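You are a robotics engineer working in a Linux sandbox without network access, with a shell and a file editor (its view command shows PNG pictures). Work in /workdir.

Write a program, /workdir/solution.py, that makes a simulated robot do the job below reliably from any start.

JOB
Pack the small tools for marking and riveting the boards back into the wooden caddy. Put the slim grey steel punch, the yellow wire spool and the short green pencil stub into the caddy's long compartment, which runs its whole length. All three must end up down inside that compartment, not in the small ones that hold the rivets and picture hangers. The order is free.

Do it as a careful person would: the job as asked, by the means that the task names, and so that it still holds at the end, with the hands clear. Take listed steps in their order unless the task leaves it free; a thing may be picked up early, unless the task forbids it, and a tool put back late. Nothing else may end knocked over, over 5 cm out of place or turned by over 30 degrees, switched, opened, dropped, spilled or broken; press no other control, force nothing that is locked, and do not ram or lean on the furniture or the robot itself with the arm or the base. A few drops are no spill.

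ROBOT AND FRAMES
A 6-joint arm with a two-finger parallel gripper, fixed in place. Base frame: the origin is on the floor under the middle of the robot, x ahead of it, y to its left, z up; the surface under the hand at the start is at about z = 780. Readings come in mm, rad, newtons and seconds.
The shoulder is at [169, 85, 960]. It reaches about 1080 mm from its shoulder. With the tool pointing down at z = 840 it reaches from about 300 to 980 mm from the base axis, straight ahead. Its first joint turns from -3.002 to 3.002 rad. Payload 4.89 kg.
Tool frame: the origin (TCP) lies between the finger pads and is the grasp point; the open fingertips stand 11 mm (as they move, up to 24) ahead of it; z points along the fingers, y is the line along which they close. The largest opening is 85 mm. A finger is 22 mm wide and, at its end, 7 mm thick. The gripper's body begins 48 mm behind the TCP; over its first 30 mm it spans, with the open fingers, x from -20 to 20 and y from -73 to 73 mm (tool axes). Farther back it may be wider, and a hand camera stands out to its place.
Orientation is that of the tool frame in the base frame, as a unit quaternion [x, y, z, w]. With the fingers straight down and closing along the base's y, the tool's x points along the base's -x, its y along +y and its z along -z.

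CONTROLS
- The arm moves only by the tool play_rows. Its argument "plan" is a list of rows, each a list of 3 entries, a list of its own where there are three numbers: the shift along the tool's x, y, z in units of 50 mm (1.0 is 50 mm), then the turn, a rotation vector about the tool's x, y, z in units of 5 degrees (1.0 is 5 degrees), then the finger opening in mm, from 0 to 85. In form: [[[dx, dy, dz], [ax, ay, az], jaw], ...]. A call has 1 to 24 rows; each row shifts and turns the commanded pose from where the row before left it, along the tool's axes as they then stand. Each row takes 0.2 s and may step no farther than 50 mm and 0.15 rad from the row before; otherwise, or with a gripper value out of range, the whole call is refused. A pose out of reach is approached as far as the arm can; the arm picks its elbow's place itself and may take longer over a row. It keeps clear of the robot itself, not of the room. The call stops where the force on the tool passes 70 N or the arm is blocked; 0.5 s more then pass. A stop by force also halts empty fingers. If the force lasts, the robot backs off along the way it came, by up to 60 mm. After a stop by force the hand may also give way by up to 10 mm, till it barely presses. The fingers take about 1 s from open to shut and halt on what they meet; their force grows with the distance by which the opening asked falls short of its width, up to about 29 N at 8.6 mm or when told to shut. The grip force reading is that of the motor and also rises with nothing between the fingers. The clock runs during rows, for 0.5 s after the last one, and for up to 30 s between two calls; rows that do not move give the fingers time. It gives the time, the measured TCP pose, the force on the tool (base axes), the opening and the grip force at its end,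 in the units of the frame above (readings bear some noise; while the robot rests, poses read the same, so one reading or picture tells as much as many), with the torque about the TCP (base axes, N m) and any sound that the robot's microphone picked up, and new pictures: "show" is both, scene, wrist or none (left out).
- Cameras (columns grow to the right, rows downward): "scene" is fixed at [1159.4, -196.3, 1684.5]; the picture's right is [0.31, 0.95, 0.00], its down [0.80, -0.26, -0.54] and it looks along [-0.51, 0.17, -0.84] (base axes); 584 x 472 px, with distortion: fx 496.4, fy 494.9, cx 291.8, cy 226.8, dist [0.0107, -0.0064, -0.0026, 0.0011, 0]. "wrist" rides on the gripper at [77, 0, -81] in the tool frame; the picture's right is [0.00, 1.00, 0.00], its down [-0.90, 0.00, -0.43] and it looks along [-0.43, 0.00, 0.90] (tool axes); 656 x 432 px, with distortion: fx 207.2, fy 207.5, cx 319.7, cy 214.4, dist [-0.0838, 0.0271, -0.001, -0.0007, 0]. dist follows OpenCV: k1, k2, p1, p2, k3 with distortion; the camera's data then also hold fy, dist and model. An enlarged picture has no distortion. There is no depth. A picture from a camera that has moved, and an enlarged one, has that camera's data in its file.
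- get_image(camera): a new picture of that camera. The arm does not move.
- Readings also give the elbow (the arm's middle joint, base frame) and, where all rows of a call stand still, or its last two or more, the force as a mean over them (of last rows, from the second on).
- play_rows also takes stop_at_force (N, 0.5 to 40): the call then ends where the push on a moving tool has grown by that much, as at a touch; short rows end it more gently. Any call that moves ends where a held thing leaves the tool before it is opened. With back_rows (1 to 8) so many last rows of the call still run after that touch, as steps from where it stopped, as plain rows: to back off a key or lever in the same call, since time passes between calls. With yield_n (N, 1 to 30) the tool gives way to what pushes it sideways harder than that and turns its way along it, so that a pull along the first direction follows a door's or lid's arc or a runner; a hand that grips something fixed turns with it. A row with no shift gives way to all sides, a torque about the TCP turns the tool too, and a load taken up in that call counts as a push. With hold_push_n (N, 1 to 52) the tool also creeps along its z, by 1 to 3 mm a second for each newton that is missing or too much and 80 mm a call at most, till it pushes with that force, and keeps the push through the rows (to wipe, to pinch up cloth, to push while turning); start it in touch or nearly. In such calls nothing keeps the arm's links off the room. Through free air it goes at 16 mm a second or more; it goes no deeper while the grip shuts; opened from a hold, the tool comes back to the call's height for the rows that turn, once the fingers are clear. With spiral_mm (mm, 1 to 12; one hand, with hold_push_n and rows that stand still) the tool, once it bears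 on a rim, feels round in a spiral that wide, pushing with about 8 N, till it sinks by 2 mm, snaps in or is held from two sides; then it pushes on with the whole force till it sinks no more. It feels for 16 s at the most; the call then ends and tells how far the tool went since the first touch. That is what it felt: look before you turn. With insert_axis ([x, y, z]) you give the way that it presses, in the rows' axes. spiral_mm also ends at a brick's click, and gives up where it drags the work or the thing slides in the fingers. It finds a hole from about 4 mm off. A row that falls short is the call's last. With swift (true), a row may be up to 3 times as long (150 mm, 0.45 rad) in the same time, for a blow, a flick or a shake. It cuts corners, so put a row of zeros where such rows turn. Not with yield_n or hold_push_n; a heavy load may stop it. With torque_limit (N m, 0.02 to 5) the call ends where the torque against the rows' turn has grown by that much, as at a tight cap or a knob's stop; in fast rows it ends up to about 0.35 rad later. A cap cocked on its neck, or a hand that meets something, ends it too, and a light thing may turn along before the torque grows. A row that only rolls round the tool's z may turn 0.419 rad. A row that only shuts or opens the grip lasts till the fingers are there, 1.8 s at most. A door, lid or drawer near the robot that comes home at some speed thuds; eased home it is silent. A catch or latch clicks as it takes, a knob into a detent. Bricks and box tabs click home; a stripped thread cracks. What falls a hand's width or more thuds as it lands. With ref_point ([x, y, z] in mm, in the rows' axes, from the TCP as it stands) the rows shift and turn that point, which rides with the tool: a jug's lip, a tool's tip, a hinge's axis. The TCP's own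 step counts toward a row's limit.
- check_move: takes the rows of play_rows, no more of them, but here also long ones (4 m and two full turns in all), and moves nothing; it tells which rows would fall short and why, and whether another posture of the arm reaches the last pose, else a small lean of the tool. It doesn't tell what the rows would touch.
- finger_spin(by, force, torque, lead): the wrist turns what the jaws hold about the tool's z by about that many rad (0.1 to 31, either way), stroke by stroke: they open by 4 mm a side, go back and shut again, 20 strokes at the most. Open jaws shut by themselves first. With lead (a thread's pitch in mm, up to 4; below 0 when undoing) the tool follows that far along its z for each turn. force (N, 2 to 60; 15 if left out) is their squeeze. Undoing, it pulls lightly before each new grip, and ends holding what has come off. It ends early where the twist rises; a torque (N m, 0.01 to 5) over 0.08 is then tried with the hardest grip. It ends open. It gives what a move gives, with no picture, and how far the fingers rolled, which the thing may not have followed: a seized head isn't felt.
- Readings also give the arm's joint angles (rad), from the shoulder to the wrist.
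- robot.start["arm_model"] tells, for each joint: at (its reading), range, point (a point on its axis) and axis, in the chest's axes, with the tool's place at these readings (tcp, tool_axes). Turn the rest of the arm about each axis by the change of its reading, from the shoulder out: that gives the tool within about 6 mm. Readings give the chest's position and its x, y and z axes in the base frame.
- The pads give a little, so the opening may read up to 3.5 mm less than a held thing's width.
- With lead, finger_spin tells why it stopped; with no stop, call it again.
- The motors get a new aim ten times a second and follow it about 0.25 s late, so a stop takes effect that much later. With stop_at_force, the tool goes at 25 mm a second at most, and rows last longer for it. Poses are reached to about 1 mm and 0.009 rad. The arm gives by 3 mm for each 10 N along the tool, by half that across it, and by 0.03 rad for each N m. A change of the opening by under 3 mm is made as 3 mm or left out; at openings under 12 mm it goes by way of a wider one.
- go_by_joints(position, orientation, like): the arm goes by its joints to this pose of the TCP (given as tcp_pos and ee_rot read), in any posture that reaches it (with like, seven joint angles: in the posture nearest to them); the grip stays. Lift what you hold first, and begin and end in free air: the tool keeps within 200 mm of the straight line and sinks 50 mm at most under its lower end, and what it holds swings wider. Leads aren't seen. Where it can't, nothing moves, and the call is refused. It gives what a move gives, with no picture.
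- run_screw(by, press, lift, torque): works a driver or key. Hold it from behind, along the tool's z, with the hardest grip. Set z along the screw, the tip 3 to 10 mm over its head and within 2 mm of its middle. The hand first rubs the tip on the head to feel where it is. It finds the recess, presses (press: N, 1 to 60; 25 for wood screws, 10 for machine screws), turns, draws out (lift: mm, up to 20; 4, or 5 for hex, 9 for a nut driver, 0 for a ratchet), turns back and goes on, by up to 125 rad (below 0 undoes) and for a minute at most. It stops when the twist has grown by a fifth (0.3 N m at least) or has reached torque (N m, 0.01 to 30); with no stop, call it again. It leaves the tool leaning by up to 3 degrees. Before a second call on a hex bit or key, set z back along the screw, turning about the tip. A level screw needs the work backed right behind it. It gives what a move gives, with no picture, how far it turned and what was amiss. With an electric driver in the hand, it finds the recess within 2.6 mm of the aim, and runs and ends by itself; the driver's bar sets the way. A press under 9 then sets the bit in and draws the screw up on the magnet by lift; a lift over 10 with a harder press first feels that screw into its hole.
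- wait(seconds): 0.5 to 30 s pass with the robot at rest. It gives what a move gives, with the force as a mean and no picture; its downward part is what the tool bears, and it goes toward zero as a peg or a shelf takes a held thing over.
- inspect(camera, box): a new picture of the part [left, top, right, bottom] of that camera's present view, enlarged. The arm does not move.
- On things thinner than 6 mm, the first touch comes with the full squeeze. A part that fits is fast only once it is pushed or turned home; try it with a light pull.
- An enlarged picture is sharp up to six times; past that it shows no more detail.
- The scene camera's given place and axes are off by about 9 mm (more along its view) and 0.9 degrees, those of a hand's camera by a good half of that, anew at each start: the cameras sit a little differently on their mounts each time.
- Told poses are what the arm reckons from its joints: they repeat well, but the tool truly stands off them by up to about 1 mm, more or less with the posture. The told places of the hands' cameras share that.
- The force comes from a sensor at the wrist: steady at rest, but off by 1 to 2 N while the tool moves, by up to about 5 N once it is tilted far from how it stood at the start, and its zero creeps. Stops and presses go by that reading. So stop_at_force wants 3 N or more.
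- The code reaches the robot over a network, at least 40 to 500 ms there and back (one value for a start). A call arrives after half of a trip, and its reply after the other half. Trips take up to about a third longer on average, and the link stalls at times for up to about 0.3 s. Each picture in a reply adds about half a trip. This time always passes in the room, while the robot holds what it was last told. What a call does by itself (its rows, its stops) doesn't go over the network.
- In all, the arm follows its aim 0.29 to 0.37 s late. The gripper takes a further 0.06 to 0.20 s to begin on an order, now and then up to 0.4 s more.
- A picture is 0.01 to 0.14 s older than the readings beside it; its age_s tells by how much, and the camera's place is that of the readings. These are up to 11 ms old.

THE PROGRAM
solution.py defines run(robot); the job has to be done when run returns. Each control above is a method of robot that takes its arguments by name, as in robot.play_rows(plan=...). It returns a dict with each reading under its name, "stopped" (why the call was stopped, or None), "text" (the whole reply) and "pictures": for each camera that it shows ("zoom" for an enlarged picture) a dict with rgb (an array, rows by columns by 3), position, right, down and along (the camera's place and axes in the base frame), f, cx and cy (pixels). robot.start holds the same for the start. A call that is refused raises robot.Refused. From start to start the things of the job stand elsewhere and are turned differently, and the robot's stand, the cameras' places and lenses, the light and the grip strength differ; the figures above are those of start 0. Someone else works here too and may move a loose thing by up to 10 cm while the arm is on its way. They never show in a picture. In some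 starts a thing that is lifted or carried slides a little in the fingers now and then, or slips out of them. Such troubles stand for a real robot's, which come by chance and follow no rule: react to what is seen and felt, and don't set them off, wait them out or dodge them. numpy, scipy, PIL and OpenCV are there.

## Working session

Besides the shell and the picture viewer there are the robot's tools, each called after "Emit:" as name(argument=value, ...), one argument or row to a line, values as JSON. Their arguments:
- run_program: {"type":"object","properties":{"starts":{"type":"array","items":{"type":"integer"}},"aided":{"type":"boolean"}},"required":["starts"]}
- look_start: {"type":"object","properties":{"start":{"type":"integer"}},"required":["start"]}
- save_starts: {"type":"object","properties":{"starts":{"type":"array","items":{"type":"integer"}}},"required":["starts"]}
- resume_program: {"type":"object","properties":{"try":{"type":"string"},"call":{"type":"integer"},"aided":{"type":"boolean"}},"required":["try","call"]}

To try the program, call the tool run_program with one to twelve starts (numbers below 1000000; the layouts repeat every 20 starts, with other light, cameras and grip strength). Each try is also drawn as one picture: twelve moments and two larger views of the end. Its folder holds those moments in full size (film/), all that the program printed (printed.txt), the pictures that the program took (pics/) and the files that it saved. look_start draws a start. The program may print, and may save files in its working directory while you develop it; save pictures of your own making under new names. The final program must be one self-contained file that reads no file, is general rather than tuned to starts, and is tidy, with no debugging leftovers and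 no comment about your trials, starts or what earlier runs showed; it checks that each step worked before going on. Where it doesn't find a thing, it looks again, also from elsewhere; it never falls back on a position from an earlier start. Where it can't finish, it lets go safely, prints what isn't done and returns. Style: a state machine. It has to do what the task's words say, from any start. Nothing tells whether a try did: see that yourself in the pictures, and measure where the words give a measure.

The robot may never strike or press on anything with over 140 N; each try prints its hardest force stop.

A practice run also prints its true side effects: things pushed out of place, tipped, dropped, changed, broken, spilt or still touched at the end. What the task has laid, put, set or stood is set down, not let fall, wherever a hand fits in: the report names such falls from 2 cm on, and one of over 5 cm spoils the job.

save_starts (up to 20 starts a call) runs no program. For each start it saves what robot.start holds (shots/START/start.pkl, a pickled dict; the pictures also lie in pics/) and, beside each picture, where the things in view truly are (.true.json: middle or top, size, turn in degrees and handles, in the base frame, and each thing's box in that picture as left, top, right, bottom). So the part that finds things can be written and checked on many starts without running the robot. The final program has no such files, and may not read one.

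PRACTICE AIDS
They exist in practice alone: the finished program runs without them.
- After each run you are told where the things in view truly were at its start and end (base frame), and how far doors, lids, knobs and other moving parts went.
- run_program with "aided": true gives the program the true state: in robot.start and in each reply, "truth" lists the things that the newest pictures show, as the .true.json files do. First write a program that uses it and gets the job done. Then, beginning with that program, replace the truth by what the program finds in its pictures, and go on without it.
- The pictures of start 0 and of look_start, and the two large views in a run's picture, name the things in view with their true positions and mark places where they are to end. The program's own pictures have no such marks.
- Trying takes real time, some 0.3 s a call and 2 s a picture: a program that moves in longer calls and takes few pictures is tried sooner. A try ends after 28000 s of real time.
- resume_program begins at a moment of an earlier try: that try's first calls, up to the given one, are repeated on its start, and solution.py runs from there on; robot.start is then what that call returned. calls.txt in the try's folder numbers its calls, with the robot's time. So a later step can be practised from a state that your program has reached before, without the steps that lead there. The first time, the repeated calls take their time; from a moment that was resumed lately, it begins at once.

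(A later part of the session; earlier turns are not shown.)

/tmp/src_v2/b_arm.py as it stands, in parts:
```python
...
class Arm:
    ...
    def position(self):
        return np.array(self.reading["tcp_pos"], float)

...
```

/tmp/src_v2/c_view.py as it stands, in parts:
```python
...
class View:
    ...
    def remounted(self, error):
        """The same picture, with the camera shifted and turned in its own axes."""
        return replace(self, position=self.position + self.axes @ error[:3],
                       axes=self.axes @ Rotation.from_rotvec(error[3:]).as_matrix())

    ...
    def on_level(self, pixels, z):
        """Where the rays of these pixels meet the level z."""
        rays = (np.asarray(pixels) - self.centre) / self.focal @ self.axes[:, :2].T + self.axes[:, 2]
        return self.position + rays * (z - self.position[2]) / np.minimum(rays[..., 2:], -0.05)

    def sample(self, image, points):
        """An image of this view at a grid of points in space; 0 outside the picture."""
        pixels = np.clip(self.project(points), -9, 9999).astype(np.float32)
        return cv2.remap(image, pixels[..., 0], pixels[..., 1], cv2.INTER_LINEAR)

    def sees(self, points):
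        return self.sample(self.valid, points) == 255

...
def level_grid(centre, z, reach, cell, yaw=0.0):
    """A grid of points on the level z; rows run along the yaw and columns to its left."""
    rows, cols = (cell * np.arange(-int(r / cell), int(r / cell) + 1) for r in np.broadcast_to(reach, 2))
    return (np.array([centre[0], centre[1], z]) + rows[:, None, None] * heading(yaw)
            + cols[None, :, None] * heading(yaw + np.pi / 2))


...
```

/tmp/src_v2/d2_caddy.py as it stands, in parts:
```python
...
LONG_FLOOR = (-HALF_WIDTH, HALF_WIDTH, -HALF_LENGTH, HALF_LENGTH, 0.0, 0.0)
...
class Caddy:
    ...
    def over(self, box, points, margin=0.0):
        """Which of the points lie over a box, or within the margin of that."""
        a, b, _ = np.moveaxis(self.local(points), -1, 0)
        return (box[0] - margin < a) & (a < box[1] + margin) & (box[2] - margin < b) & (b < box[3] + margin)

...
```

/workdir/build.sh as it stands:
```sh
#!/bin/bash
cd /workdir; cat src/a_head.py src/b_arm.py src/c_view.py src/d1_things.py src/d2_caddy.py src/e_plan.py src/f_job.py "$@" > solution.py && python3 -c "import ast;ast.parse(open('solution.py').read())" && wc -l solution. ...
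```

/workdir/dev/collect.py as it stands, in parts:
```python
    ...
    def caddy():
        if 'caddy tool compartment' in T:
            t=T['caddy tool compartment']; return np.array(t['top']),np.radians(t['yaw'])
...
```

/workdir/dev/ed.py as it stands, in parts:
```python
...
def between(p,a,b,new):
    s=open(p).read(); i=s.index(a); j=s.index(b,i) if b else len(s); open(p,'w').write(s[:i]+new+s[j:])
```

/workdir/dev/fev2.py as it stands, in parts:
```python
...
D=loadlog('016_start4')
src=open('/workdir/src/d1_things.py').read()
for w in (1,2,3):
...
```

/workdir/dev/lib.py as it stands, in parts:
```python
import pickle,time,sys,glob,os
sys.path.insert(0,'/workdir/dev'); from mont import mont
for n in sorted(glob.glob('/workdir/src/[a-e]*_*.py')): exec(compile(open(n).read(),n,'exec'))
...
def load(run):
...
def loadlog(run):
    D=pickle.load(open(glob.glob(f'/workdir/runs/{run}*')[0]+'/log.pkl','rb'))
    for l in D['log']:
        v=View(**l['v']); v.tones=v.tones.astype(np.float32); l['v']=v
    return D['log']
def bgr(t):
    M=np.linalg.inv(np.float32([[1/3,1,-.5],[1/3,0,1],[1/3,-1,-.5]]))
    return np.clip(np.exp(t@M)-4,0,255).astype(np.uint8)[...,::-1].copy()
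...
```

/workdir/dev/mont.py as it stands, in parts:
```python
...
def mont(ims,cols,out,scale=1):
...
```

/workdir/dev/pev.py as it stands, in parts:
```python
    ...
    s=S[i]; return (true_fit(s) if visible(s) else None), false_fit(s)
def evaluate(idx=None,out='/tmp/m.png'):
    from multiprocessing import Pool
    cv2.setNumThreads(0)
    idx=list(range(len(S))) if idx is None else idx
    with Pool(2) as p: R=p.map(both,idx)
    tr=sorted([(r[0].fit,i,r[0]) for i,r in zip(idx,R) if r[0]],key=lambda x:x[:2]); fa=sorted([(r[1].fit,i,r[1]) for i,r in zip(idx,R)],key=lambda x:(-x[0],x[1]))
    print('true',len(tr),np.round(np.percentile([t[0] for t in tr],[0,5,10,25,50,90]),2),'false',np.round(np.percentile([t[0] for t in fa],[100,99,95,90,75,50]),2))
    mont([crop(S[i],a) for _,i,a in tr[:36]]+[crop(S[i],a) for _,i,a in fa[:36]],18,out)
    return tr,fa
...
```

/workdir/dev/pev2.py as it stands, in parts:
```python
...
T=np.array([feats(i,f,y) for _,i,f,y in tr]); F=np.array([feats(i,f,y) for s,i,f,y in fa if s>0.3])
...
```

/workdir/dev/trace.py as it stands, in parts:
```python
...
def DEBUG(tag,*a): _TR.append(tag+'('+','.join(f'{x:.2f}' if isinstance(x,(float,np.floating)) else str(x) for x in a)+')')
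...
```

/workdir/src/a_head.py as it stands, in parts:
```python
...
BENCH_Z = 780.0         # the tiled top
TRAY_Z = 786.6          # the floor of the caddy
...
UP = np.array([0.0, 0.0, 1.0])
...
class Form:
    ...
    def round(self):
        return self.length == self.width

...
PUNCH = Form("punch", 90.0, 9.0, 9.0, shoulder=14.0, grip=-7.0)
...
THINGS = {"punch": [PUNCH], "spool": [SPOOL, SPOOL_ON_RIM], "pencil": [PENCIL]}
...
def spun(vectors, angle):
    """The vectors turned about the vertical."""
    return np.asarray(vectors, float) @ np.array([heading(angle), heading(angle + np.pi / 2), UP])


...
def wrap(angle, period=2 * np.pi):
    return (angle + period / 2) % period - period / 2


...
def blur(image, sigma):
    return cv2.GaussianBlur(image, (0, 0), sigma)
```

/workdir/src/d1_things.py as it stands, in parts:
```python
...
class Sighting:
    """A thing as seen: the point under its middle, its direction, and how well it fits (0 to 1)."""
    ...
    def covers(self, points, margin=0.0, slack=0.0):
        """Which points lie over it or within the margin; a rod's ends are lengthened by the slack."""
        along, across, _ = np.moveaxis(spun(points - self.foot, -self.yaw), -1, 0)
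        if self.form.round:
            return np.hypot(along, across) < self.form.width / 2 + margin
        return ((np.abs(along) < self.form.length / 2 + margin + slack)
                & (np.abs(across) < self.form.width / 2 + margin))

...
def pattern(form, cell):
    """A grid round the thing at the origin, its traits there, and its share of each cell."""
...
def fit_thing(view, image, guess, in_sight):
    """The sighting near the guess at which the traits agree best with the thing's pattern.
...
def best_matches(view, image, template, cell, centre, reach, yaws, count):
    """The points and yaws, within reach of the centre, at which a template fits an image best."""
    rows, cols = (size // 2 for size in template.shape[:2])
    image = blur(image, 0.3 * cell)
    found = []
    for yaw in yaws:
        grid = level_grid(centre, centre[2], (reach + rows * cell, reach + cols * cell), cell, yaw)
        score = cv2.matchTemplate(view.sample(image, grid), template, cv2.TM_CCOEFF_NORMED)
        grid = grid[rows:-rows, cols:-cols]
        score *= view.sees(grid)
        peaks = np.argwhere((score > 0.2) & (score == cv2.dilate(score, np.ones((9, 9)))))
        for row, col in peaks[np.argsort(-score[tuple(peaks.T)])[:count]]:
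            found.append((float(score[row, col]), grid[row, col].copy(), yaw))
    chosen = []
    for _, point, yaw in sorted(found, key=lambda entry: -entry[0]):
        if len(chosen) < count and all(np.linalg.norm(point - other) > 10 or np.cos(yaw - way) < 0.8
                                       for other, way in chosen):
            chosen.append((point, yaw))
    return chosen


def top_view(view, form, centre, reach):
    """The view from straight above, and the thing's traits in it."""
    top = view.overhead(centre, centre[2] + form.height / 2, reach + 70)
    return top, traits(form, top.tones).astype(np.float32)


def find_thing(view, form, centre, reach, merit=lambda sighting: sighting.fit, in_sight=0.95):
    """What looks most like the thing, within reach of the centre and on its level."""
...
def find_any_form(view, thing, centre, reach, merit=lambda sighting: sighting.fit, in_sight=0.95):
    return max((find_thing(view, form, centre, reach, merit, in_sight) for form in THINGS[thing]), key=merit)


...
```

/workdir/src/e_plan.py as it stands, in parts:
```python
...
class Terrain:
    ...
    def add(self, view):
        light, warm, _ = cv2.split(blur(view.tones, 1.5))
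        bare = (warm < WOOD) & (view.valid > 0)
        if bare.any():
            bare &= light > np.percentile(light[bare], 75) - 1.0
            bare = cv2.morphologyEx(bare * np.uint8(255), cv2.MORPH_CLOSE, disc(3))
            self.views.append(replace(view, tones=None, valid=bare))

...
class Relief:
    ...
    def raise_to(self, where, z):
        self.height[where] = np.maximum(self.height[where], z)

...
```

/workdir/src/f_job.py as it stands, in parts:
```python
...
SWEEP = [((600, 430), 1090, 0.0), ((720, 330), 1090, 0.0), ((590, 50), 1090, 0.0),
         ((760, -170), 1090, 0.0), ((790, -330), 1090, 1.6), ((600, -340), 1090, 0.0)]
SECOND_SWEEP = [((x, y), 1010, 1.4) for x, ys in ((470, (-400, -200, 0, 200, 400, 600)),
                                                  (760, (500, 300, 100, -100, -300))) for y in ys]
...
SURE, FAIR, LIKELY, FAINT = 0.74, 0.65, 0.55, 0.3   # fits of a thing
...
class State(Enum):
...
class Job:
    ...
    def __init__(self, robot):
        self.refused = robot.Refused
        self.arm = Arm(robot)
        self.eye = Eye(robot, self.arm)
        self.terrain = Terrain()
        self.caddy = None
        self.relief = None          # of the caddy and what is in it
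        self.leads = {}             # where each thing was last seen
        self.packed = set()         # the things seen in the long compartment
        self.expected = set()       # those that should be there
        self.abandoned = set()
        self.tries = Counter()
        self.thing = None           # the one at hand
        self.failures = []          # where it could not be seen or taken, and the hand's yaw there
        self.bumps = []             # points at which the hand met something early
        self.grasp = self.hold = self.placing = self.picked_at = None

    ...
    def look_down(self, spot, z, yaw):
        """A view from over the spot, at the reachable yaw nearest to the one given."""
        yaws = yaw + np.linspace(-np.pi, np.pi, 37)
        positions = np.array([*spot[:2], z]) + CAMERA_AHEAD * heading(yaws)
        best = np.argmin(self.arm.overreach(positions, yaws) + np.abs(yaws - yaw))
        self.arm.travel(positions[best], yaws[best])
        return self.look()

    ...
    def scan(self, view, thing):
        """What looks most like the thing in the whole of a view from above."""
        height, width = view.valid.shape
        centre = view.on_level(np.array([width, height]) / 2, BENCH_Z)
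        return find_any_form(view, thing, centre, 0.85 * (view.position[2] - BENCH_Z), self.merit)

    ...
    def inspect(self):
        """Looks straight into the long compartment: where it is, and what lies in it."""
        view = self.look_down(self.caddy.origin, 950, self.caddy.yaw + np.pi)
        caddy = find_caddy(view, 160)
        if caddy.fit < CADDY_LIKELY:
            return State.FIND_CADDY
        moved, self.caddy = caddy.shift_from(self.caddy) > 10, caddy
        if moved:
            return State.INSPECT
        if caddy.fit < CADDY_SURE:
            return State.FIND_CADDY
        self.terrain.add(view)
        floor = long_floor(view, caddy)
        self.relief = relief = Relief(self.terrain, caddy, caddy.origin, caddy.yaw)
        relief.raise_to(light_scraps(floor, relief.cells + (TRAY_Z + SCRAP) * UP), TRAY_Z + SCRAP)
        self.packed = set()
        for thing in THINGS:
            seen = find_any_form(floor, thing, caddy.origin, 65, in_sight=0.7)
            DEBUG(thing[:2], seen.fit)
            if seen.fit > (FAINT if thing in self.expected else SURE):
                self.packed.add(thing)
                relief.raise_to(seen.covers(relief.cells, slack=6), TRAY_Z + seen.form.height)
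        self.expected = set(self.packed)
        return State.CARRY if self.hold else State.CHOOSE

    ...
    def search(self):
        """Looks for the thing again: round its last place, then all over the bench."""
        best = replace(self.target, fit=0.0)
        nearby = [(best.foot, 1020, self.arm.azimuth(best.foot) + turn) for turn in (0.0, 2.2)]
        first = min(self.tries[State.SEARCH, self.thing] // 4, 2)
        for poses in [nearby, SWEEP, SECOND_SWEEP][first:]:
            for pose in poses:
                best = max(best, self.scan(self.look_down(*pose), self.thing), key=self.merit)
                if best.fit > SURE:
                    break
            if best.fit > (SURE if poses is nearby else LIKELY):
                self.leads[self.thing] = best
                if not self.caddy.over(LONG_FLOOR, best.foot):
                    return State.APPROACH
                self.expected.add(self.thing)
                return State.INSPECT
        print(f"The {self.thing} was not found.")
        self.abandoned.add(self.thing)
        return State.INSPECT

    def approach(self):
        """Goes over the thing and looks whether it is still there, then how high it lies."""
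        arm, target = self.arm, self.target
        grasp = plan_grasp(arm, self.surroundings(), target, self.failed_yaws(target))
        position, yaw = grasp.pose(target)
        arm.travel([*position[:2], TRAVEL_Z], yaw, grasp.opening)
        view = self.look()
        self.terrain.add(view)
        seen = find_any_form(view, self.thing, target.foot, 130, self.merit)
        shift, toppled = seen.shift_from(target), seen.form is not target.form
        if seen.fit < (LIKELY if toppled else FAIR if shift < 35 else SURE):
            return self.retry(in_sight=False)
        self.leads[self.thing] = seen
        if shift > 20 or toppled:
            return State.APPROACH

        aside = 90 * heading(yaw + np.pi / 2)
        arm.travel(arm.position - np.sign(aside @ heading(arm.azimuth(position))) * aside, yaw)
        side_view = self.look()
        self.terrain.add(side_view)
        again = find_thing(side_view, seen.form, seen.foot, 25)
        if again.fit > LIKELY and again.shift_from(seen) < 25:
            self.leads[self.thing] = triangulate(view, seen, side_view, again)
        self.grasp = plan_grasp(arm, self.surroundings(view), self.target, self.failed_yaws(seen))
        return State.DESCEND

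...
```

Emit:
run_program(
  starts=[4,5,7,8],
  aided=true,
)

```text
start 4: the program ran to its end; ended at 330 s after 143 calls; force stops 0; side effects: none; picture: runs/017_start4/film.png
truly, at the start (base frame, mm): nail punch middle [561.0, 335.0, 785.0], turned -90.0 degrees; caddy tool compartment top [849.0, -266.0, 787.0], turned -66.0 degrees; wire spool middle [599.0, -4.0, 788.0], turned -112.0 degrees; pencil stub middle [581.0, -150.0, 783.0], turned -90.0 degrees; hammer middle [613.0, 105.0, 792.0], turned -171.0 degrees; picture hanger middle [663.0, 207.0, 781.0], turned -150.0 degrees; screwdriver middle [819.0, -60.0, 789.0], turned -31.0 degrees; work board middle [842.0, 185.0, 789.0], turned -89.0 degrees; picture hanger middle [850.0, -147.0, 793.0], turned 147.0 degrees; picture hanger ring middle [856.0, -157.0, 800.0], turned to 26.7 degrees (shut 0.0, open 100.0)
truly, at the end (base frame, mm): nail punch middle [825.0, -277.0, 792.0], turned 64.0 degrees; caddy tool compartment top [849.0, -266.0, 787.0], turned -66.0 degrees; wire spool middle [891.0, -259.0, 808.0], turned -67.0 degrees; pencil stub middle [808.0, -269.0, 791.0], turned 153.0 degrees; wooden caddy middle [830.0, -223.0, 812.0], turned -66.0 degrees; picture hanger ring middle [854.0, -172.0, 801.0], turned to 28.9 degrees (shut 0.0, open 100.0); picture hanger middle [850.0, -186.0, 794.0], turned 162.0 degrees; picture hanger middle [854.0, -180.0, 796.0], turned -106.0 degrees; picture hanger middle [854.0, -172.0, 796.0], turned 167.0 degrees; picture hanger ring middle [856.0, -157.0, 800.0], turned to 27.0 degrees (shut 0.0, open 100.0); picture hanger ring middle [839.0, -174.0, 793.0], turned to 6.1 degrees (shut 0.0, open 100.0); picture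 hanger ring middle [848.0, -182.0, 793.0], turned to -7.6 degrees (shut 0.0, open 100.0); picture hanger ring middle [853.0, -160.0, 797.0], turned to 19.1 degrees (shut 0.0, open 100.0); split rivet middle [772.0, -198.0, 794.0], turned 147.0 degrees; picture hanger middle [835.0, -172.0, 792.0], turned -125.0 degrees; picture hanger middle [856.0, -172.0, 793.0], turned 156.0 degrees
truly, parts that move: picture hanger ring turns from 0 (shut) to 100 (open) degrees: 26.7 at the start, -2.9 to 26.7 on the way, -2.9 at the end; picture hanger ring turns from 0 (shut) to 100 (open) degrees: -2.9 at the start, -2.9 to -2.9 on the way, -2.9 at the end; picture hanger ring turns from 0 (shut) to 100 (open) degrees: 26.7 at the start, 26.7 to 26.9 on the way, 26.9 at the end; picture hanger ring turns from 0 (shut) to 100 (open) degrees: 29.5 at the start, 28.9 to 29.5 on the way, 28.9 at the end; picture hanger ring turns from 0 (shut) to 100 (open) degrees: 5.9 at the start, 5.9 to 5.9 on the way, 5.9 at the end; picture hanger ring turns from 0 (shut) to 100 (open) degrees: 26.6 at the start, 26.6 to 26.6 on the way, 26.6 at the end; picture hanger ring turns from 0 (shut) to 100 (open) degrees: -7.6 at the start, -7.6 to -7.5 on the way, -7.6 at the end; picture hanger ring turns from 0 (shut) to 100 (open) degrees: 18.8 at the start, 18.8 to 18.8 on the way, 18.8 at the end
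Done: the punch, the spool and the pencil are in the long compartment.
surv[0.89 0.97 0.98] pu(0.10) sp(0.05) pe(0.20) insp[0.60:0]
punch appr[0.92@561,336] low(0.77,0.95,0.19) desc[0.88@561,337] grip[9.2/27] hover(0.65,0.89,0.19) carr[z940] down(0.53,1.34,0.18) lowe pu(0.81) sp(0.04) pe(0.11) insp[0.56:1]
spool appr[0.98@599,-4] low(0.95,0.25,0.56) desc[0.98@600,-4] grip[40.8/59] DROP[([791,-77,801],-42,90)] reco pu(0.81) sp(0.04) pe(0.15) insp[0.57:1]
spool sear[0.82@790,-76] appr[0.71@790,-76] desc[0.66@790,-76] sear[0.84@791,-77] appr[0.74@792,-78] low(0.56,1.72,0.24) desc[0.70@791,-76] grip[16.0/34] hover(0.59,2.29,0.69) carr[z928] down(0.45,2.94,0.70) lowe pu(0.80) sp(0.77) pe(0.65) insp[0.55:2]
pencil appr[0.98@582,-150] low(0.96,0.60,0.00) desc[0.98@583,-150] grip[7.2/25] hover(0.61,0.75,11.18) carr[z883] down(0.48,0.66,10.54) lowe pu(0.80) sp(0.78) pe(0.86) insp[0.55:3]
pencil fini t=330

start 5: the program ran to its end; ended at 303 s after 136 calls; force stops 0; side effects: none; picture: runs/017_start5/film.png
truly, at the start (base frame, mm): nail punch middle [646.0, 413.0, 785.0], turned -6.0 degrees; caddy tool compartment top [849.0, -266.0, 787.0], turned -66.0 degrees; wire spool middle [651.0, -30.0, 788.0], turned 55.0 degrees; pencil stub middle [581.0, -150.0, 783.0], turned -90.0 degrees; rubber stamp middle [560.0, 640.0, 819.0], turned -75.0 degrees; picture hanger middle [663.0, 207.0, 781.0], turned -150.0 degrees
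truly, at the end (base frame, mm): nail punch middle [824.0, -275.0, 792.0], turned 63.0 degrees; caddy tool compartment top [849.0, -266.0, 787.0], turned -66.0 degrees; wire spool middle [882.0, -258.0, 795.0], turned 74.0 degrees; pencil stub middle [813.0, -274.0, 791.0], turned 154.0 degrees; wooden caddy middle [830.0, -223.0, 812.0], turned -66.0 degrees; picture hanger ring middle [854.0, -173.0, 801.0], turned to 29.6 degrees (shut 0.0, open 100.0); picture hanger middle [854.0, -180.0, 796.0], turned -106.0 degrees; picture hanger middle [850.0, -186.0, 794.0], turned 161.0 degrees; picture hanger middle [854.0, -172.0, 796.0], turned 166.0 degrees; picture hanger ring middle [856.0, -157.0, 800.0], turned to 26.6 degrees (shut 0.0, open 100.0); picture hanger ring middle [839.0, -175.0, 794.0], turned to 5.9 degrees (shut 0.0, open 100.0); picture hanger ring middle [848.0, -182.0, 794.0], turned to -7.6 degrees (shut 0.0, open 100.0); picture hanger ring middle [853.0, -160.0, 797.0], turned to 19.0 degrees (shut 0.0, open 100.0); split rivet middle [772.0, -198.0, 794.0], turned 147.0 degrees; picture hanger middle [835.0, -172.0, 792.0], turned -125.0 degrees; picture hanger middle [856.0, -173.0, 793.0], turned 156.0 degrees
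truly, parts that move: picture hanger ring turns from 0 (shut) to 100 (open) degrees: -2.9 at the start, -2.9 to 29.5 on the way, 29.5 at the end; picture hanger ring turns from 0 (shut) to 100 (open) degrees: -2.9 at the start, -2.9 to -2.9 on the way, -2.9 at the end; picture hanger ring turns from 0 (shut) to 100 (open) degrees: 26.7 at the start, 26.5 to 26.7 on the way, 26.6 at the end; picture hanger ring turns from 0 (shut) to 100 (open) degrees: 29.5 at the start, 29.5 to 29.6 on the way, 29.6 at the end; picture hanger ring turns from 0 (shut) to 100 (open) degrees: 5.9 at the start, 5.9 to 5.9 on the way, 5.9 at the end; picture hanger ring turns from 0 (shut) to 100 (open) degrees: 26.6 at the start, 26.6 to 26.6 on the way, 26.6 at the end; picture hanger ring turns from 0 (shut) to 100 (open) degrees: -7.6 at the start, -7.6 to -7.6 on the way, -7.6 at the end; picture hanger ring turns from 0 (shut) to 100 (open) degrees: 18.8 at the start, 18.8 to 18.8 on the way, 18.8 at the end
Done: the punch, the spool and the pencil are in the long compartment.
surv[0.85 0.99 0.99] pu(0.12) sp(0.02) pe(0.14) insp[0.61:0]
punch appr[0.87@645,413] low(0.73,0.79,-0.21) desc[0.85@645,413] grip[9.2/27] hover(0.51,3.31,2.31) carr[z883] down(0.28,4.30,3.05) lowe pu(0.83) sp(0.01) pe(0.14) insp[0.57:1]
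spool appr[0.98@651,-31] desc[0.97@626,19] appr[0.98@626,20] low(0.99,0.21,-0.34) desc[0.99@626,20] grip[40.3/59] DROP[([666,-34,788],85,0)] reco pu(0.83) sp(0.02) pe(0.18) insp[0.58:1]
spool sear[0.98@666,-35] appr[0.99@666,-35] low(0.99,0.75,-0.14) desc[1.00@667,-35] grip[40.3/59] hover(0.64,0.95,3.43) carr[z883] down(0.57,2.54,12.70) lowe pu(0.80) sp(0.92) pe(0.18) insp[0.55:2]
pencil appr[0.98@582,-151] low(0.96,1.54,-0.20) desc[0.98@582,-151] grip[6.7/25] hover(0.61,1.17,10.79) carr[z883] down(0.49,1.30,10.85) lowe pu(0.80) sp(0.92) pe(0.86) insp[0.54:3]
pencil fini t=303

start 7: the program ran to its end; ended at 437 s after 202 calls; force stops 0; side effects: none; picture: runs/017_start7/film.png
truly, at the start (base frame, mm): nail punch middle [572.0, 528.0, 785.0], turned 7.0 degrees; caddy tool compartment top [849.0, -216.0, 787.0], turned -66.0 degrees; wire spool middle [526.0, 12.0, 788.0], turned 139.0 degrees; pencil stub middle [581.0, -100.0, 783.0], turned -90.0 degrees; hammer middle [613.0, 155.0, 792.0], turned -171.0 degrees; picture hanger middle [663.0, 257.0, 781.0], turned -150.0 degrees; work board middle [842.0, 235.0, 789.0], turned -89.0 degrees; screwdriver middle [819.0, -10.0, 789.0], turned -31.0 degrees
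truly, at the end (base frame, mm): nail punch middle [822.0, -244.0, 792.0], turned -118.0 degrees; caddy tool compartment top [849.0, -216.0, 787.0], turned -66.0 degrees; wire spool middle [881.0, -201.0, 795.0], turned 77.0 degrees; pencil stub middle [814.0, -222.0, 791.0], turned 158.0 degrees; wooden caddy middle [830.0, -173.0, 812.0], turned -66.0 degrees; picture hanger ring middle [854.0, -122.0, 801.0], turned to 28.7 degrees (shut 0.0, open 100.0); picture hanger middle [850.0, -136.0, 794.0], turned 162.0 degrees; picture hanger middle [854.0, -130.0, 796.0], turned -106.0 degrees; picture hanger middle [854.0, -122.0, 796.0], turned 167.0 degrees; picture hanger ring middle [856.0, -107.0, 800.0], turned to 27.2 degrees (shut 0.0, open 100.0); picture hanger ring middle [839.0, -125.0, 793.0], turned to 6.1 degrees (shut 0.0, open 100.0); picture hanger ring middle [848.0, -132.0, 793.0], turned to -7.6 degrees (shut 0.0, open 100.0); picture hanger ring middle [853.0, -110.0, 797.0], turned to 19.1 degrees (shut 0.0, open 100.0); split rivet middle [772.0, -148.0, 794.0], turned 147.0 degrees; picture hanger middle [835.0, -122.0, 792.0], turned -125.0 degrees; picture hanger middle [856.0, -122.0, 793.0], turned 156.0 degrees
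truly, parts that move: picture hanger ring turns from 0 (shut) to 100 (open) degrees: -2.9 at the start, -2.9 to 29.5 on the way, -2.9 at the end; picture hanger ring turns from 0 (shut) to 100 (open) degrees: 29.5 at the start, 29.1 to 29.5 on the way, 29.1 at the end; picture hanger ring turns from 0 (shut) to 100 (open) degrees: 26.7 at the start, 26.7 to 26.9 on the way, 26.9 at the end; picture hanger ring turns from 0 (shut) to 100 (open) degrees: 18.8 at the start, 18.8 to 18.8 on the way, 18.8 at the end; picture hanger ring turns from 0 (shut) to 100 (open) degrees: -7.6 at the start, -7.6 to -7.5 on the way, -7.6 at the end; picture hanger ring turns from 0 (shut) to 100 (open) degrees: 5.9 at the start, 5.9 to 5.9 on the way, 5.9 at the end; picture hanger ring turns from 0 (shut) to 100 (open) degrees: 26.6 at the start, 26.6 to 26.6 on the way, 26.6 at the end; phone wake key slides from 0 (shut) to 1 (open) mm: -0 at the start, -0 to -0 on the way, -0 at the end
The step 'carry' was interrupted: stopped in row 7: the held thing left the tool; the commanded pose is now the measured one
Done: the punch, the spool and the pencil are in the long compartment.
surv[0.65 0.98 0.99] pu(0.11) sp(0.07) pe(0.18) insp[0.59:0]
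punch sear[0.82@569,528] appr[0.86@569,528] low(0.75,1.76,-0.21) desc[0.84@568,528] grip[9.2/27] DROP[([683,96,785],49,84)] reco pu(0.11) sp(0.09) pe(0.21) insp[0.57:0]
punch sear[0.76@679,92] appr[0.76@677,88] low(0.73,0.77,-0.21) desc[0.75@675,87] grip[9.2/27] hover(0.65,1.94,0.63) carr[z883] down(0.54,2.87,0.89) lowe pu(0.82) sp(0.11) pe(0.23) insp[0.56:1]
spool appr[0.99@525,11] low(0.00,0.00,0.16) desc[1.00@525,11] appr[1.00@618,13] appr[0.99@618,13] low(0.99,0.25,-0.04) desc[0.99@618,13] grip[40.8/59] reco pu(0.82) sp(0.09) pe(0.20) insp[0.56:1]
spool sear[0.98@624,-34] appr[0.99@624,-34] low(0.99,0.27,-0.04) desc[0.99@624,-33] grip[40.8/59] hover(0.42,2.08,9.31) carr[z883] down(0.36,4.18,9.96) lowe pu(0.81) sp(0.92) pe(0.24) insp[0.54:2]
pencil appr[0.98@581,-100] low(0.97,0.77,-0.30) desc[0.98@582,-101] grip[6.8/25] DROP[([700,-173,784],147,90)] reco pu(0.81) sp(0.91) pe(0.21) insp[0.53:2]
pencil sear[0.96@700,-173] appr[0.97@701,-172] desc[0.97@702,-171] appr[0.94@697,-177] low(0.77,5.58,-0.30) desc[0.89@695,-179] grip[6.1/25] hover(0.60,2.08,10.14) carr[z883] down(0.51,2.47,9.35) lowe pu(0.79) sp(0.91) pe(0.85) insp[0.52:3]
pencil fini t=437

start 8: the program ran to its end; ended at 351 s after 173 calls; force stops 0; side effects: none; picture: runs/017_start8/film.png
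truly, at the start (base frame, mm): nail punch middle [592.0, 282.0, 785.0], turned -58.0 degrees; caddy tool compartment top [849.0, -216.0, 787.0], turned -66.0 degrees; wire spool middle [579.0, -54.0, 788.0], turned -68.0 degrees; pencil stub middle [581.0, -100.0, 783.0], turned -90.0 degrees; framed panel middle [38.0, -437.0, 985.0], turned -90.0 degrees; blank board middle [652.0, -539.0, 873.0], turned -94.0 degrees; blank board middle [671.0, -541.0, 885.0], turned -93.0 degrees; foam board middle [13.0, -478.0, 1036.0], turned -90.0 degrees; foam board middle [13.0, -484.0, 1036.0], turned -90.0 degrees; blank board middle [672.0, -542.0, 882.0], turned -93.0 degrees; foam board middle [13.0, -489.0, 1036.0], turned -90.0 degrees; blank board middle [674.0, -543.0, 879.0], turned -92.0 degrees; punched board middle [690.0, -537.0, 894.0], turned -95.0 degrees; punched board middle [689.0, -540.0, 897.0], turned -97.0 degrees; punched board middle [684.0, -541.0, 888.0], turned -93.0 degrees; foam board middle [11.0, -496.0, 1036.0], turned -90.0 degrees
truly, at the end (base frame, mm): nail punch middle [822.0, -228.0, 792.0], turned 66.0 degrees; caddy tool compartment top [849.0, -216.0, 787.0], turned -65.0 degrees; wire spool middle [886.0, -209.0, 795.0], turned -76.0 degrees; pencil stub middle [812.0, -227.0, 791.0], turned -24.0 degrees; wooden caddy middle [830.0, -173.0, 812.0], turned -65.0 degrees; picture hanger ring middle [854.0, -122.0, 801.0], turned to 29.6 degrees (shut 0.0, open 100.0); picture hanger middle [854.0, -130.0, 796.0], turned -106.0 degrees; picture hanger middle [850.0, -136.0, 794.0], turned 162.0 degrees; picture hanger middle [854.0, -122.0, 796.0], turned 166.0 degrees; picture hanger ring middle [856.0, -107.0, 800.0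], turned to 26.6 degrees (shut 0.0, open 100.0); picture hanger ring middle [839.0, -124.0, 794.0], turned to 5.9 degrees (shut 0.0, open 100.0); picture hanger ring middle [848.0, -131.0, 794.0], turned to -7.5 degrees (shut 0.0, open 100.0); picture hanger ring middle [853.0, -110.0, 797.0], turned to 19.0 degrees (shut 0.0, open 100.0); split rivet middle [772.0, -148.0, 794.0], turned 147.0 degrees; picture hanger middle [835.0, -122.0, 792.0], turned -125.0 degrees; picture hanger middle [856.0, -122.0, 793.0], turned 156.0 degrees
truly, parts that move: picture hanger ring turns from 0 (shut) to 100 (open) degrees: 29.5 at the start, 29.5 to 29.6 on the way, 29.6 at the end; picture hanger ring turns from 0 (shut) to 100 (open) degrees: 26.7 at the start, 26.7 to 26.7 on the way, 26.7 at the end; picture hanger ring turns from 0 (shut) to 100 (open) degrees: 5.9 at the start, 5.9 to 5.9 on the way, 5.9 at the end; picture hanger ring turns from 0 (shut) to 100 (open) degrees: 26.6 at the start, 26.6 to 26.6 on the way, 26.6 at the end; picture hanger ring turns from 0 (shut) to 100 (open) degrees: -7.6 at the start, -7.6 to -7.5 on the way, -7.5 at the end; picture hanger ring turns from 0 (shut) to 100 (open) degrees: -2.9 at the start, -2.9 to 29.6 on the way, 29.6 at the end; picture hanger ring turns from 0 (shut) to 100 (open) degrees: -2.9 at the start, -2.9 to -2.9 on the way, -2.9 at the end; picture hanger ring turns from 0 (shut) to 100 (open) degrees: 18.8 at the start, 18.8 to 18.8 on the way, 18.8 at the end
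Done: the punch, the spool and the pencil are in the long compartment.
surv[0.93 1.00 0.98] pu(0.11) sp(0.01) pe(0.13) insp[0.59:0]
punch appr[0.86@590,286] low(0.91,0.79,0.29) desc[0.88@590,285] grip[9.3/27] DROP[([627,-161,785],165,6)] reco pu(0.12) sp(0.01) pe(0.09) insp[0.57:0]
punch sear[0.82@630,-162] appr[0.81@628,-161] low(0.63,1.77,0.39) desc[0.78@627,-161] grip[9.3/27] hover(0.65,0.79,2.22) carr[z883] down(0.51,2.39,2.40) lowe pu(0.84) sp(0.00) pe(0.10) insp[0.56:1]
spool appr[0.99@579,-54] low(0.97,0.08,0.46) desc[0.99@579,-54] grip[40.5/59] DROP[([676,-36,788],-47,180)] reco pu(0.84) sp(0.01) pe(0.09) insp[0.57:1]
spool sear[0.99@677,-36] appr[0.99@677,-36] low(0.98,0.24,0.46) desc[1.00@677,-36] grip[40.8/59] hover(0.64,1.91,2.90) carr[z883] down(0.55,3.29,3.40) lowe pu(0.84) sp(0.91) pe(0.14) insp[0.55:2]
pencil appr[0.98@582,-100] low(0.95,0.67,0.20) desc[0.98@583,-100] grip[7.2/25] DROP[([683,-228,784],90,90)] reco pu(0.84) sp(0.91) pe(0.11) insp[0.54:2]
pencil sear[0.99@682,-229] appr[0.97@683,-228] low(0.96,0.65,0.30) desc[0.98@683,-228] grip[6.3/25] hover(0.61,1.03,9.91) carr[z883] down(0.47,1.54,10.81) lowe pu(0.86) sp(0.91) pe(0.84) insp[0.51:3]
pencil fini t=351
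```

```bash
cd /workdir && python3 - <<'E'
import sys; sys.path.insert(0,'dev')
from lib import *
D=pickle.load(open('runs/017_start7/log.pkl','rb')); L=loadlog('017_start7')
ims=[]
for i in (0,1,11,12):
    v=L[i]['v']
    if i<10: v=replace(v.remounted(D['mount']),tones=v.tones-D['cast'])
    p=np.array([572,528,780.]); top,im=top_view(v,PUNCH,p,0); s=find_thing(v,PUNCH,p,20); print(i,s.fit,v.position)
    ims.append(cv2.resize(np.vstack([bgr(top.tones)]+[np.dstack([np.clip(200*im[...,k],0,255).astype(np.uint8)]*3) for k in (0,1)]),None,fx=1.6,fy=1.6))
mont(ims,4,'/tmp/m.png')
E
```

```text
0 0.8277106285095215 [ 599.37268756  430.54562367 1174.93387646]
1 0.626319795468507 [ 720.38061656  329.30566772 1175.93378861]
11 0.0 [ 726.05617207  112.66857392 1104.93289283]
12 0.0 [ 725.13571171  111.45143017 1105.83309338]
```

View /tmp/m.png

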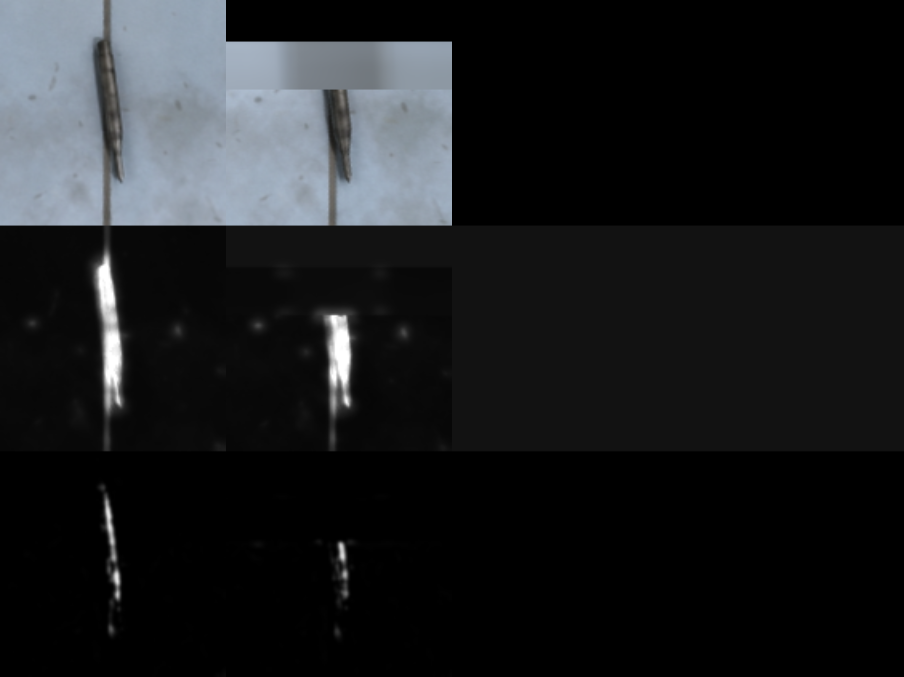

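```bash
cd /workdir && python3 - <<'E'
import sys; sys.path.insert(0,'dev')
from lib import *
D=pickle.load(open('runs/017_start7/log.pkl','rb')); L=loadlog('017_start7')
v=L[0]['v']; v=replace(v.remounted(D['mount']),tones=v.tones-D['cast'])
h,w=v.valid.shape; c=v.on_level(np.array([w,h])/2,BENCH_Z); reach=0.85*(v.position[2]-BENCH_Z); print(c,reach,v.tones.dtype)
top,im=top_view(v,PUNCH,c,reach); mid=4.5*UP
for p,y in best_matches(top,im,pattern(PUNCH,2.0)[1],2.0,c+mid,reach,np.linspace(-np.pi,np.pi,60,endpoint=False),10):
    g=p+spun(pattern(PUNCH,2.0)[0],y); sc=cv2.matchTemplate(top.sample(blur(im,0.6),g),pattern(PUNCH,2.0)[1],cv2.TM_CCOEFF_NORMED)
    print(p.round(),round(y,2),sc.round(2),round(fit_thing(top,im,Sighting(PUNCH,p-mid,y),0.95).fit,2))
# raw peaks for the true yaw
image=blur(im,0.6); T=pattern(PUNCH,2.0)[1]; rows,cols=(s//2 for s in T.shape[:2])
for yaw in (0.0,0.105,0.21):
    grid=level_grid(c+mid,784.5,(reach+rows*2,reach+cols*2),2.0,yaw); s=cv2.matchTemplate(top.sample(image,grid),T,cv2.TM_CCOEFF_NORMED); g=grid[rows:-rows,cols:-cols]; s*=top.sees(g)
    pk=np.argwhere((s>0.2)&(s==cv2.dilate(s,np.ones((9,9))))); pk=pk[np.argsort(-s[tuple(pk.T)])[:5]]
    print(yaw,[(g[r,k][:2].round().tolist(),round(float(s[r,k]),2)) for r,k in pk])
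E
grep -c . runs/017_start7/calls.txt
```

```text
[604.50586692 432.53033703 780.        ] 335.6937949908678 float32
[873. 364. 784.] 1.26 [[0.]] 0.0
[855. 281. 784.] 2.2 [[0.]] 0.0
[839. 301. 784.] 2.2 [[0.]] 0.0
[849. 270. 784.] 1.88 [[0.]] 0.0
[827. 230. 784.] 1.26 [[0.]] 0.0
[832. 247. 784.] 1.26 [[0.]] 0.0
[863. 336. 784.] 1.26 [[0.]] 0.0
[570. 527. 784.] 0.1 [[0.83]] 0.82
[865. 260. 784.] 1.15 [[0.]] 0.0
[554. 526. 784.] -3.04 [[0.81]] 0.81
0.0 [([573.0, 527.0], 0.7), ([595.0, 423.0], 0.57), ([585.0, 627.0], 0.56), ([583.0, 119.0], 0.56), ([603.0, 627.0], 0.56)]
0.105 [([570.0, 527.0], 0.83), ([624.0, 167.0], 0.52), ([756.0, 579.0], 0.51), ([567.0, 161.0], 0.51), ([595.0, 424.0], 0.45)]
0.21 [([568.0, 529.0], 0.63), ([753.0, 581.0], 0.51), ([737.0, 577.0], 0.44), ([628.0, 168.0], 0.44), ([785.0, 710.0], 0.42)]
202
```

```bash
cd /workdir && python3 - <<'E'
import sys; sys.path.insert(0,'dev'); from ed import *
p='src/d1_things.py'
sub(p,'''    image = blur(image, 0.3 * cell)
''','''    grain = np.random.default_rng(0).normal(0, 0.06, image.shape)   # so that blank parts match nothing
    image = blur(image, 0.3 * cell) + grain.astype(np.float32)
''')
p='src/f_job.py'
between(p,'        self.packed = set()\n        for thing','        return State.CARRY if self.hold','''        contents = []

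        def merit(sighting):
            return sighting.fit - FAINT * any(other.covers(sighting.foot) for other in contents)

        for thing in THINGS:
            seen = find_any_form(floor, thing, caddy.origin, 65, merit, in_sight=0.7)
            DEBUG(thing[:2], merit(seen))
            if merit(seen) > (FAINT if thing in self.expected else SURE):
                contents.append(seen)
                relief.raise_to(seen.covers(relief.cells, slack=6), TRAY_Z + seen.form.height)
        self.packed = {seen.form.name for seen in contents}
        self.expected = set(self.packed)
''')
between(p,'        first = min(self.tries','    def approach','''        for pose in nearby + SWEEP + SECOND_SWEEP:
            best = max(best, self.scan(self.look_down(*pose), self.thing), key=self.merit)
            if self.merit(best) > SURE:
                break
        if best.fit < LIKELY:
            print(f"The {self.thing} was not found.")
            self.abandoned.add(self.thing)
            return State.INSPECT
        self.leads[self.thing] = best
        if self.caddy.over(LONG_FLOOR, best.foot):
            self.expected.add(self.thing)
            return State.INSPECT
        return State.APPROACH

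''')
E
cat > dev/sev.py <<'E'
# survey replay on all traced runs
import sys,re; sys.path.insert(0,'/workdir/dev')
from lib import *
def one(r):
    cv2.setNumThreads(0)
    D=pickle.load(open(r+'/log.pkl','rb')); L=loadlog(os.path.basename(r))[:6]
    V=[replace(l['v'].remounted(D['mount']),tones=l['v'].tones-D['cast']) for l in L]; o=os.path.basename(r)
    for k in THINGS:
        S=[]
        for v in V:
            h,w=v.valid.shape; S.append(find_any_form(v,k,v.on_level(np.array([w,h])/2,BENCH_Z),0.85*(v.position[2]-BENCH_Z)))
        b=max(S,key=lambda s:s.fit); f=max([s.fit for s in S if np.linalg.norm(s.foot-b.foot)>40]+[0])
        o+=f" | {b.fit:.2f}@{b.foot[0]:.0f},{b.foot[1]:.0f} next {f:.2f}"
    c=max(map(find_caddy,V),key=lambda c:c.fit)
    return o+f" | caddy {c.fit:.2f}@{c.origin[0]:.0f},{c.origin[1]:.0f},{np.degrees(wrap(c.yaw)):.0f}"
from multiprocessing import Pool
R=[r for r in sorted(glob.glob('/workdir/runs/01[3467]_*')) if os.path.exists(r+'/log.pkl')]
with Pool(2) as p:
    for o in p.imap(one,R): print(o,flush=True)
E
OMP_NUM_THREADS=1 OPENBLAS_NUM_THREADS=1 python3 dev/sev.py
```

```text
013_start111 | 0.82@698,373 next 0.65 | 0.99@559,-41 next 0.44 | 0.98@581,-99 next 0.59 | caddy 0.57@848,-214,-66
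013_start112 | 0.89@527,336 next 0.66 | 0.99@619,-17 next 0.01 | 0.98@581,-100 next 0.44 | caddy 0.58@849,-216,-66
013_start113 | 0.74@618,446 next 0.64 | 0.99@552,260 next 0.17 | 0.98@582,-100 next 0.56 | caddy 0.58@850,-215,-66
013_start114 | 0.82@665,391 next 0.69 | 0.99@641,-102 next 0.03 | 0.98@581,-149 next 0.53 | caddy 0.58@849,-266,-66
014_start200 | 0.87@678,358 next 0.65 | 0.99@554,22 next 0.10 | 0.99@582,-100 next 0.46 | caddy 0.58@849,-216,-66
014_start201 | 0.85@549,329 next 0.68 | 0.99@652,-47 next 0.01 | 0.99@581,-150 next 0.47 | caddy 0.59@850,-266,-66
014_start202 | 0.92@627,482 next 0.67 | 0.99@685,-30 next 0.14 | 0.98@631,-100 next 0.50 | caddy 0.52@899,-215,-66
014_start203 | 0.87@729,485 next 0.67 | 0.99@605,10 next 0.16 | 0.97@643,-100 next 0.52 | caddy 0.55@900,-216,-66
016_start0 | 0.82@676,354 next 0.66 | 0.99@553,23 next 0.04 | 0.98@581,-100 next 0.48 | caddy 0.59@850,-216,-66
016_start1 | 0.84@548,332 next 0.67 | 0.99@651,-46 next 0.00 | 0.99@580,-149 next 0.50 | caddy 0.58@849,-265,-66
016_start3 | 0.88@728,485 next 0.66 | 0.97@604,10 next 0.23 | 0.98@631,-99 next 0.49 | caddy 0.53@898,-215,-66
016_start4 | 0.89@561,337 next 0.67 | 0.97@599,-4 next 0.07 | 0.98@581,-150 next 0.60 | caddy 0.55@849,-266,-66
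017_start4 | 0.89@561,337 next 0.67 | 0.97@599,-4 next 0.08 | 0.98@582,-150 next 0.59 | caddy 0.55@849,-266,-66
017_start5 | 0.85@644,413 next 0.64 | 0.99@651,-31 next 0.04 | 0.99@581,-151 next 0.47 | caddy 0.60@849,-267,-66
017_start7 | 0.82@570,528 next 0.65 | 0.98@525,11 next 0.24 | 0.99@580,-101 next 0.53 | caddy 0.58@848,-216,-66
017_start8 | 0.93@591,285 next 0.64 | 1.00@579,-54 next 0.03 | 0.98@581,-100 next 0.52 | caddy 0.57@849,-215,-66
```

```bash
cd /workdir && cat > build.sh <<'E'
#!/bin/bash
cd /workdir; cat src/a_head.py src/b_arm.py src/c_view.py src/d1_things.py src/d2_caddy.py src/e_plan.py src/f_job.py "$@" > solution.py
[ $# = 0 ] && sed -i '/^ *DEBUG(/d' solution.py
python3 -c "import ast;ast.parse(open('solution.py').read())" && wc -l solution.py
E
./build.sh; python3 - <<'E'
import ast,re,collections
s=open('/workdir/solution.py').read(); t=ast.parse(s)
names=collections.Counter(re.findall(r'[A-Za-z_]\w*',s))
defs=set()
for n in ast.walk(t):
    if isinstance(n,(ast.FunctionDef,ast.ClassDef)): defs.add(n.name)
    if isinstance(n,ast.Name) and isinstance(n.ctx,ast.Store): defs.add(n.id)
    if isinstance(n,ast.arg): defs.add(n.arg)
    if isinstance(n,ast.Attribute) and isinstance(n.ctx,ast.Store): defs.add(n.attr)
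print('unused',[d for d in defs if names[d]<2])
import builtins
loads={n.id for n in ast.walk(t) if isinstance(n,ast.Name) and isinstance(n.ctx,ast.Load)}
imports={a.asname or a.name for n in ast.walk(t) if isinstance(n,(ast.Import,ast.ImportFrom)) for a in n.names}
print('undefined',loads-defs-imports-set(dir(builtins))-{'trouble'},'unused imports',imports-loads)
print('long',[(i+1,len(l)) for i,l in enumerate(s.splitlines()) if len(l)>112])
print(re.findall(r'DEBUG|open\(|pickle|truth|\bkind\b',s))
E
sed -n 1,62p solution.py; sed -n '/finding things/,/the caddy$/p' solution.py | sed -n 24,90p
```

```text
1207 solution.py
unused []
undefined set() unused imports set()
long [(351, 115)]
[]
"""Pack the punch, the wire spool and the pencil stub into the caddy's long compartment.

A state machine (class Job) surveys the bench with the hand camera, calibrates that
camera against the bench top, and then fetches the things one by one. Each is laid on
a free part of the compartment's floor, in a pose planned for the hand to fit in.
Lengths are in mm and angles in rad.
"""
from collections import Counter
from dataclasses import dataclass, replace
from enum import Enum

import cv2
import numpy as np
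from scipy.optimize import least_squares, minimize
from scipy.spatial.transform import Rotation

BENCH_Z = 780.0         # the tiled top
TRAY_Z = 786.6          # the floor of the caddy
RIM, HANDLE = 45.0, 58.0            # heights over that floor
SCRAP = 13.0            # the height of loose bits of wood on that floor
HALF_WIDTH, HALF_LENGTH = 41.5, 75.0    # of the long compartment
TALL_Z = 905.0          # what is not seen to be low is taken to be this high
WOOD = 0.2              # the warmth above which a colour is no tile's
BLUE_TILE = (-0.17, 0.0)    # its warmth and greenness
TRAVEL_Z = TALL_Z + 35  # of the TCP, clear of everything
HOVER_Z = TRAY_Z + HANDLE + 38      # of the TCP, with what it holds clear of the handle
UP = np.array([0.0, 0.0, 1.0])


@dataclass(frozen=True)
class Form:
    """A thing as it lies. Places along it count from its middle towards its point."""
    name: str
    length: float
    width: float
    height: float
    shoulder: float = np.inf    # where it begins to taper
    grip: float = 0.0           # where it is gripped

    @property
    def round(self):
        return self.length == self.width

    def radius(self, along):
        """Its half width at these places; negative beyond its ends."""
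        end = self.length / 2
        if self.round:
            return np.sqrt(np.maximum(end ** 2 - along ** 2, 0)) - 2 * (np.abs(along) > end)
        taper = ramp(along - self.shoulder, 0, np.clip(end - 3 - self.shoulder, 1, 13))
        return np.minimum(self.width / 2 * (1 - taper) + 1.8 * taper, 5 * (end - np.abs(along)))


PUNCH = Form("punch", 90.0, 9.0, 9.0, shoulder=14.0, grip=-7.0)
SPOOL = Form("spool", 41.0, 41.0, 16.0)
SPOOL_ON_RIM = Form("spool", 41.0, 16.0, 41.0)
PENCIL = Form("pencil", 64.0, 7.0, 7.0, shoulder=20.0)
THINGS = {"punch": [PUNCH], "spool": [SPOOL, SPOOL_ON_RIM], "pencil": [PENCIL]}


def heading(angle):
    """The level unit vector(s) at that angle."""
    angle = np.asarray(angle, float)

def traits(form, tones):
    """Two images, in 1 mm cells, in which the thing stands out from whatever it lies on."""
    light, warm, green = cv2.split(blur(tones, 0.6))
    if form.name == "spool":
        return np.dstack([ramp(warm, 0.2, 0.4) * ramp(green - 0.1 * warm, 0.015, 0.06), 0 * warm])
    if form is PENCIL:
        both = np.dstack([ramp(green, 0.02, 0.15), 0.7 * np.clip(warm, -0.2, 0.45)])
        return cv2.morphologyEx(both, cv2.MORPH_TOPHAT, disc(7))
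    matt = cv2.morphologyEx(light, cv2.MORPH_OPEN, disc(3))
    dark = np.minimum(cv2.morphologyEx(matt, cv2.MORPH_BLACKHAT, disc(10)), 0.7)
    grey = ramp(np.abs(warm - 0.05), 0.35, 0.03)
    gleam = blur(np.minimum(light - matt, 0.3), 1)
    mottled = blur(ramp(np.sqrt(np.abs(cv2.cornerMinEigenVal(blur(light, 0.7), 7))), 0.015, 0.05), 2.5)
    return np.dstack([0.5 + dark, 4 * gleam]) * (grey * (0.2 + mottled))[..., None]


def pattern(form, cell):
    """A grid round the thing at the origin, its traits there, and its share of each cell."""
    grid = level_grid((0, 0), 0, (form.length / 2 + 10, form.width / 2 + 8), cell)
    along, across = grid[..., 0], grid[..., 1]
    radius = form.radius(along)
    body = ramp(radius - np.abs(across), -0.8, 0.8)
    if form is SPOOL:
        expected = body, 0 * body
    elif form is SPOOL_ON_RIM:
        expected = ramp(radius - np.abs(across), -1.6, 0.4) * ramp(np.abs(across) + 3, 0, 9), 0 * body
    elif form is PENCIL:
        expected = body * (0.15 + 0.75 * ramp(along - form.shoulder, 1, -1)), 0.4 * body
    else:
        ridge = np.exp(-(across / 3) ** 2) * ramp(along, -43, -35) * ramp(along, 30, 15)
        expected = 0.6 * body, 0.6 * ridge
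    return grid, np.dstack(expected).astype(np.float32), body


def fit_thing(view, image, guess, in_sight):
    """The sighting near the guess at which the traits agree best with the thing's pattern.

    The fit counts for less where less than the share `in_sight` of the thing can be seen.
    """
    form = guess.form
    grid, expected, body = pattern(form, 1.0)
    heights = {SPOOL: (1, 16), SPOOL_ON_RIM: (5, 36)}.get(form, [form.height / 2])    # where it must show
    pooled = 0 if form is PUNCH else None   # each of the punch's traits has to agree by itself

    def posed(change):
        return Sighting(form, guess.foot + [*change[:2], 0], guess.yaw + (not form.round) * change[2] / 30)

    def mismatch(change):
        trial = posed(change)
        points = trial.foot + spun(grid, trial.yaw)
        seen = view.sees(points + heights[-1] * UP)
        share = body[seen].sum() / body.sum()
        if share < 0.4 * in_sight:
            return 0.0
        found = np.min([view.sample(image, points + height * UP) for height in heights], 0)[seen]
        found, wanted = found - found.mean(0), expected[seen] - expected[seen].mean(0)
        power = (wanted ** 2).sum(pooled)
        norm = np.sqrt(power * np.maximum((found ** 2).sum(pooled), 0.4 * power))
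        return -np.mean((found * wanted).sum(pooled) / norm) * min(share / in_sight, 1)

    best = minimize(mismatch, np.zeros(3), method="Nelder-Mead",
                    options={"initial_simplex": np.vstack([np.zeros(3), 1.5 * np.eye(3)]),
                             "xatol": 0.1, "fatol": 0.001, "maxfev": 150})
    return replace(posed(best.x), fit=-best.fun)
```

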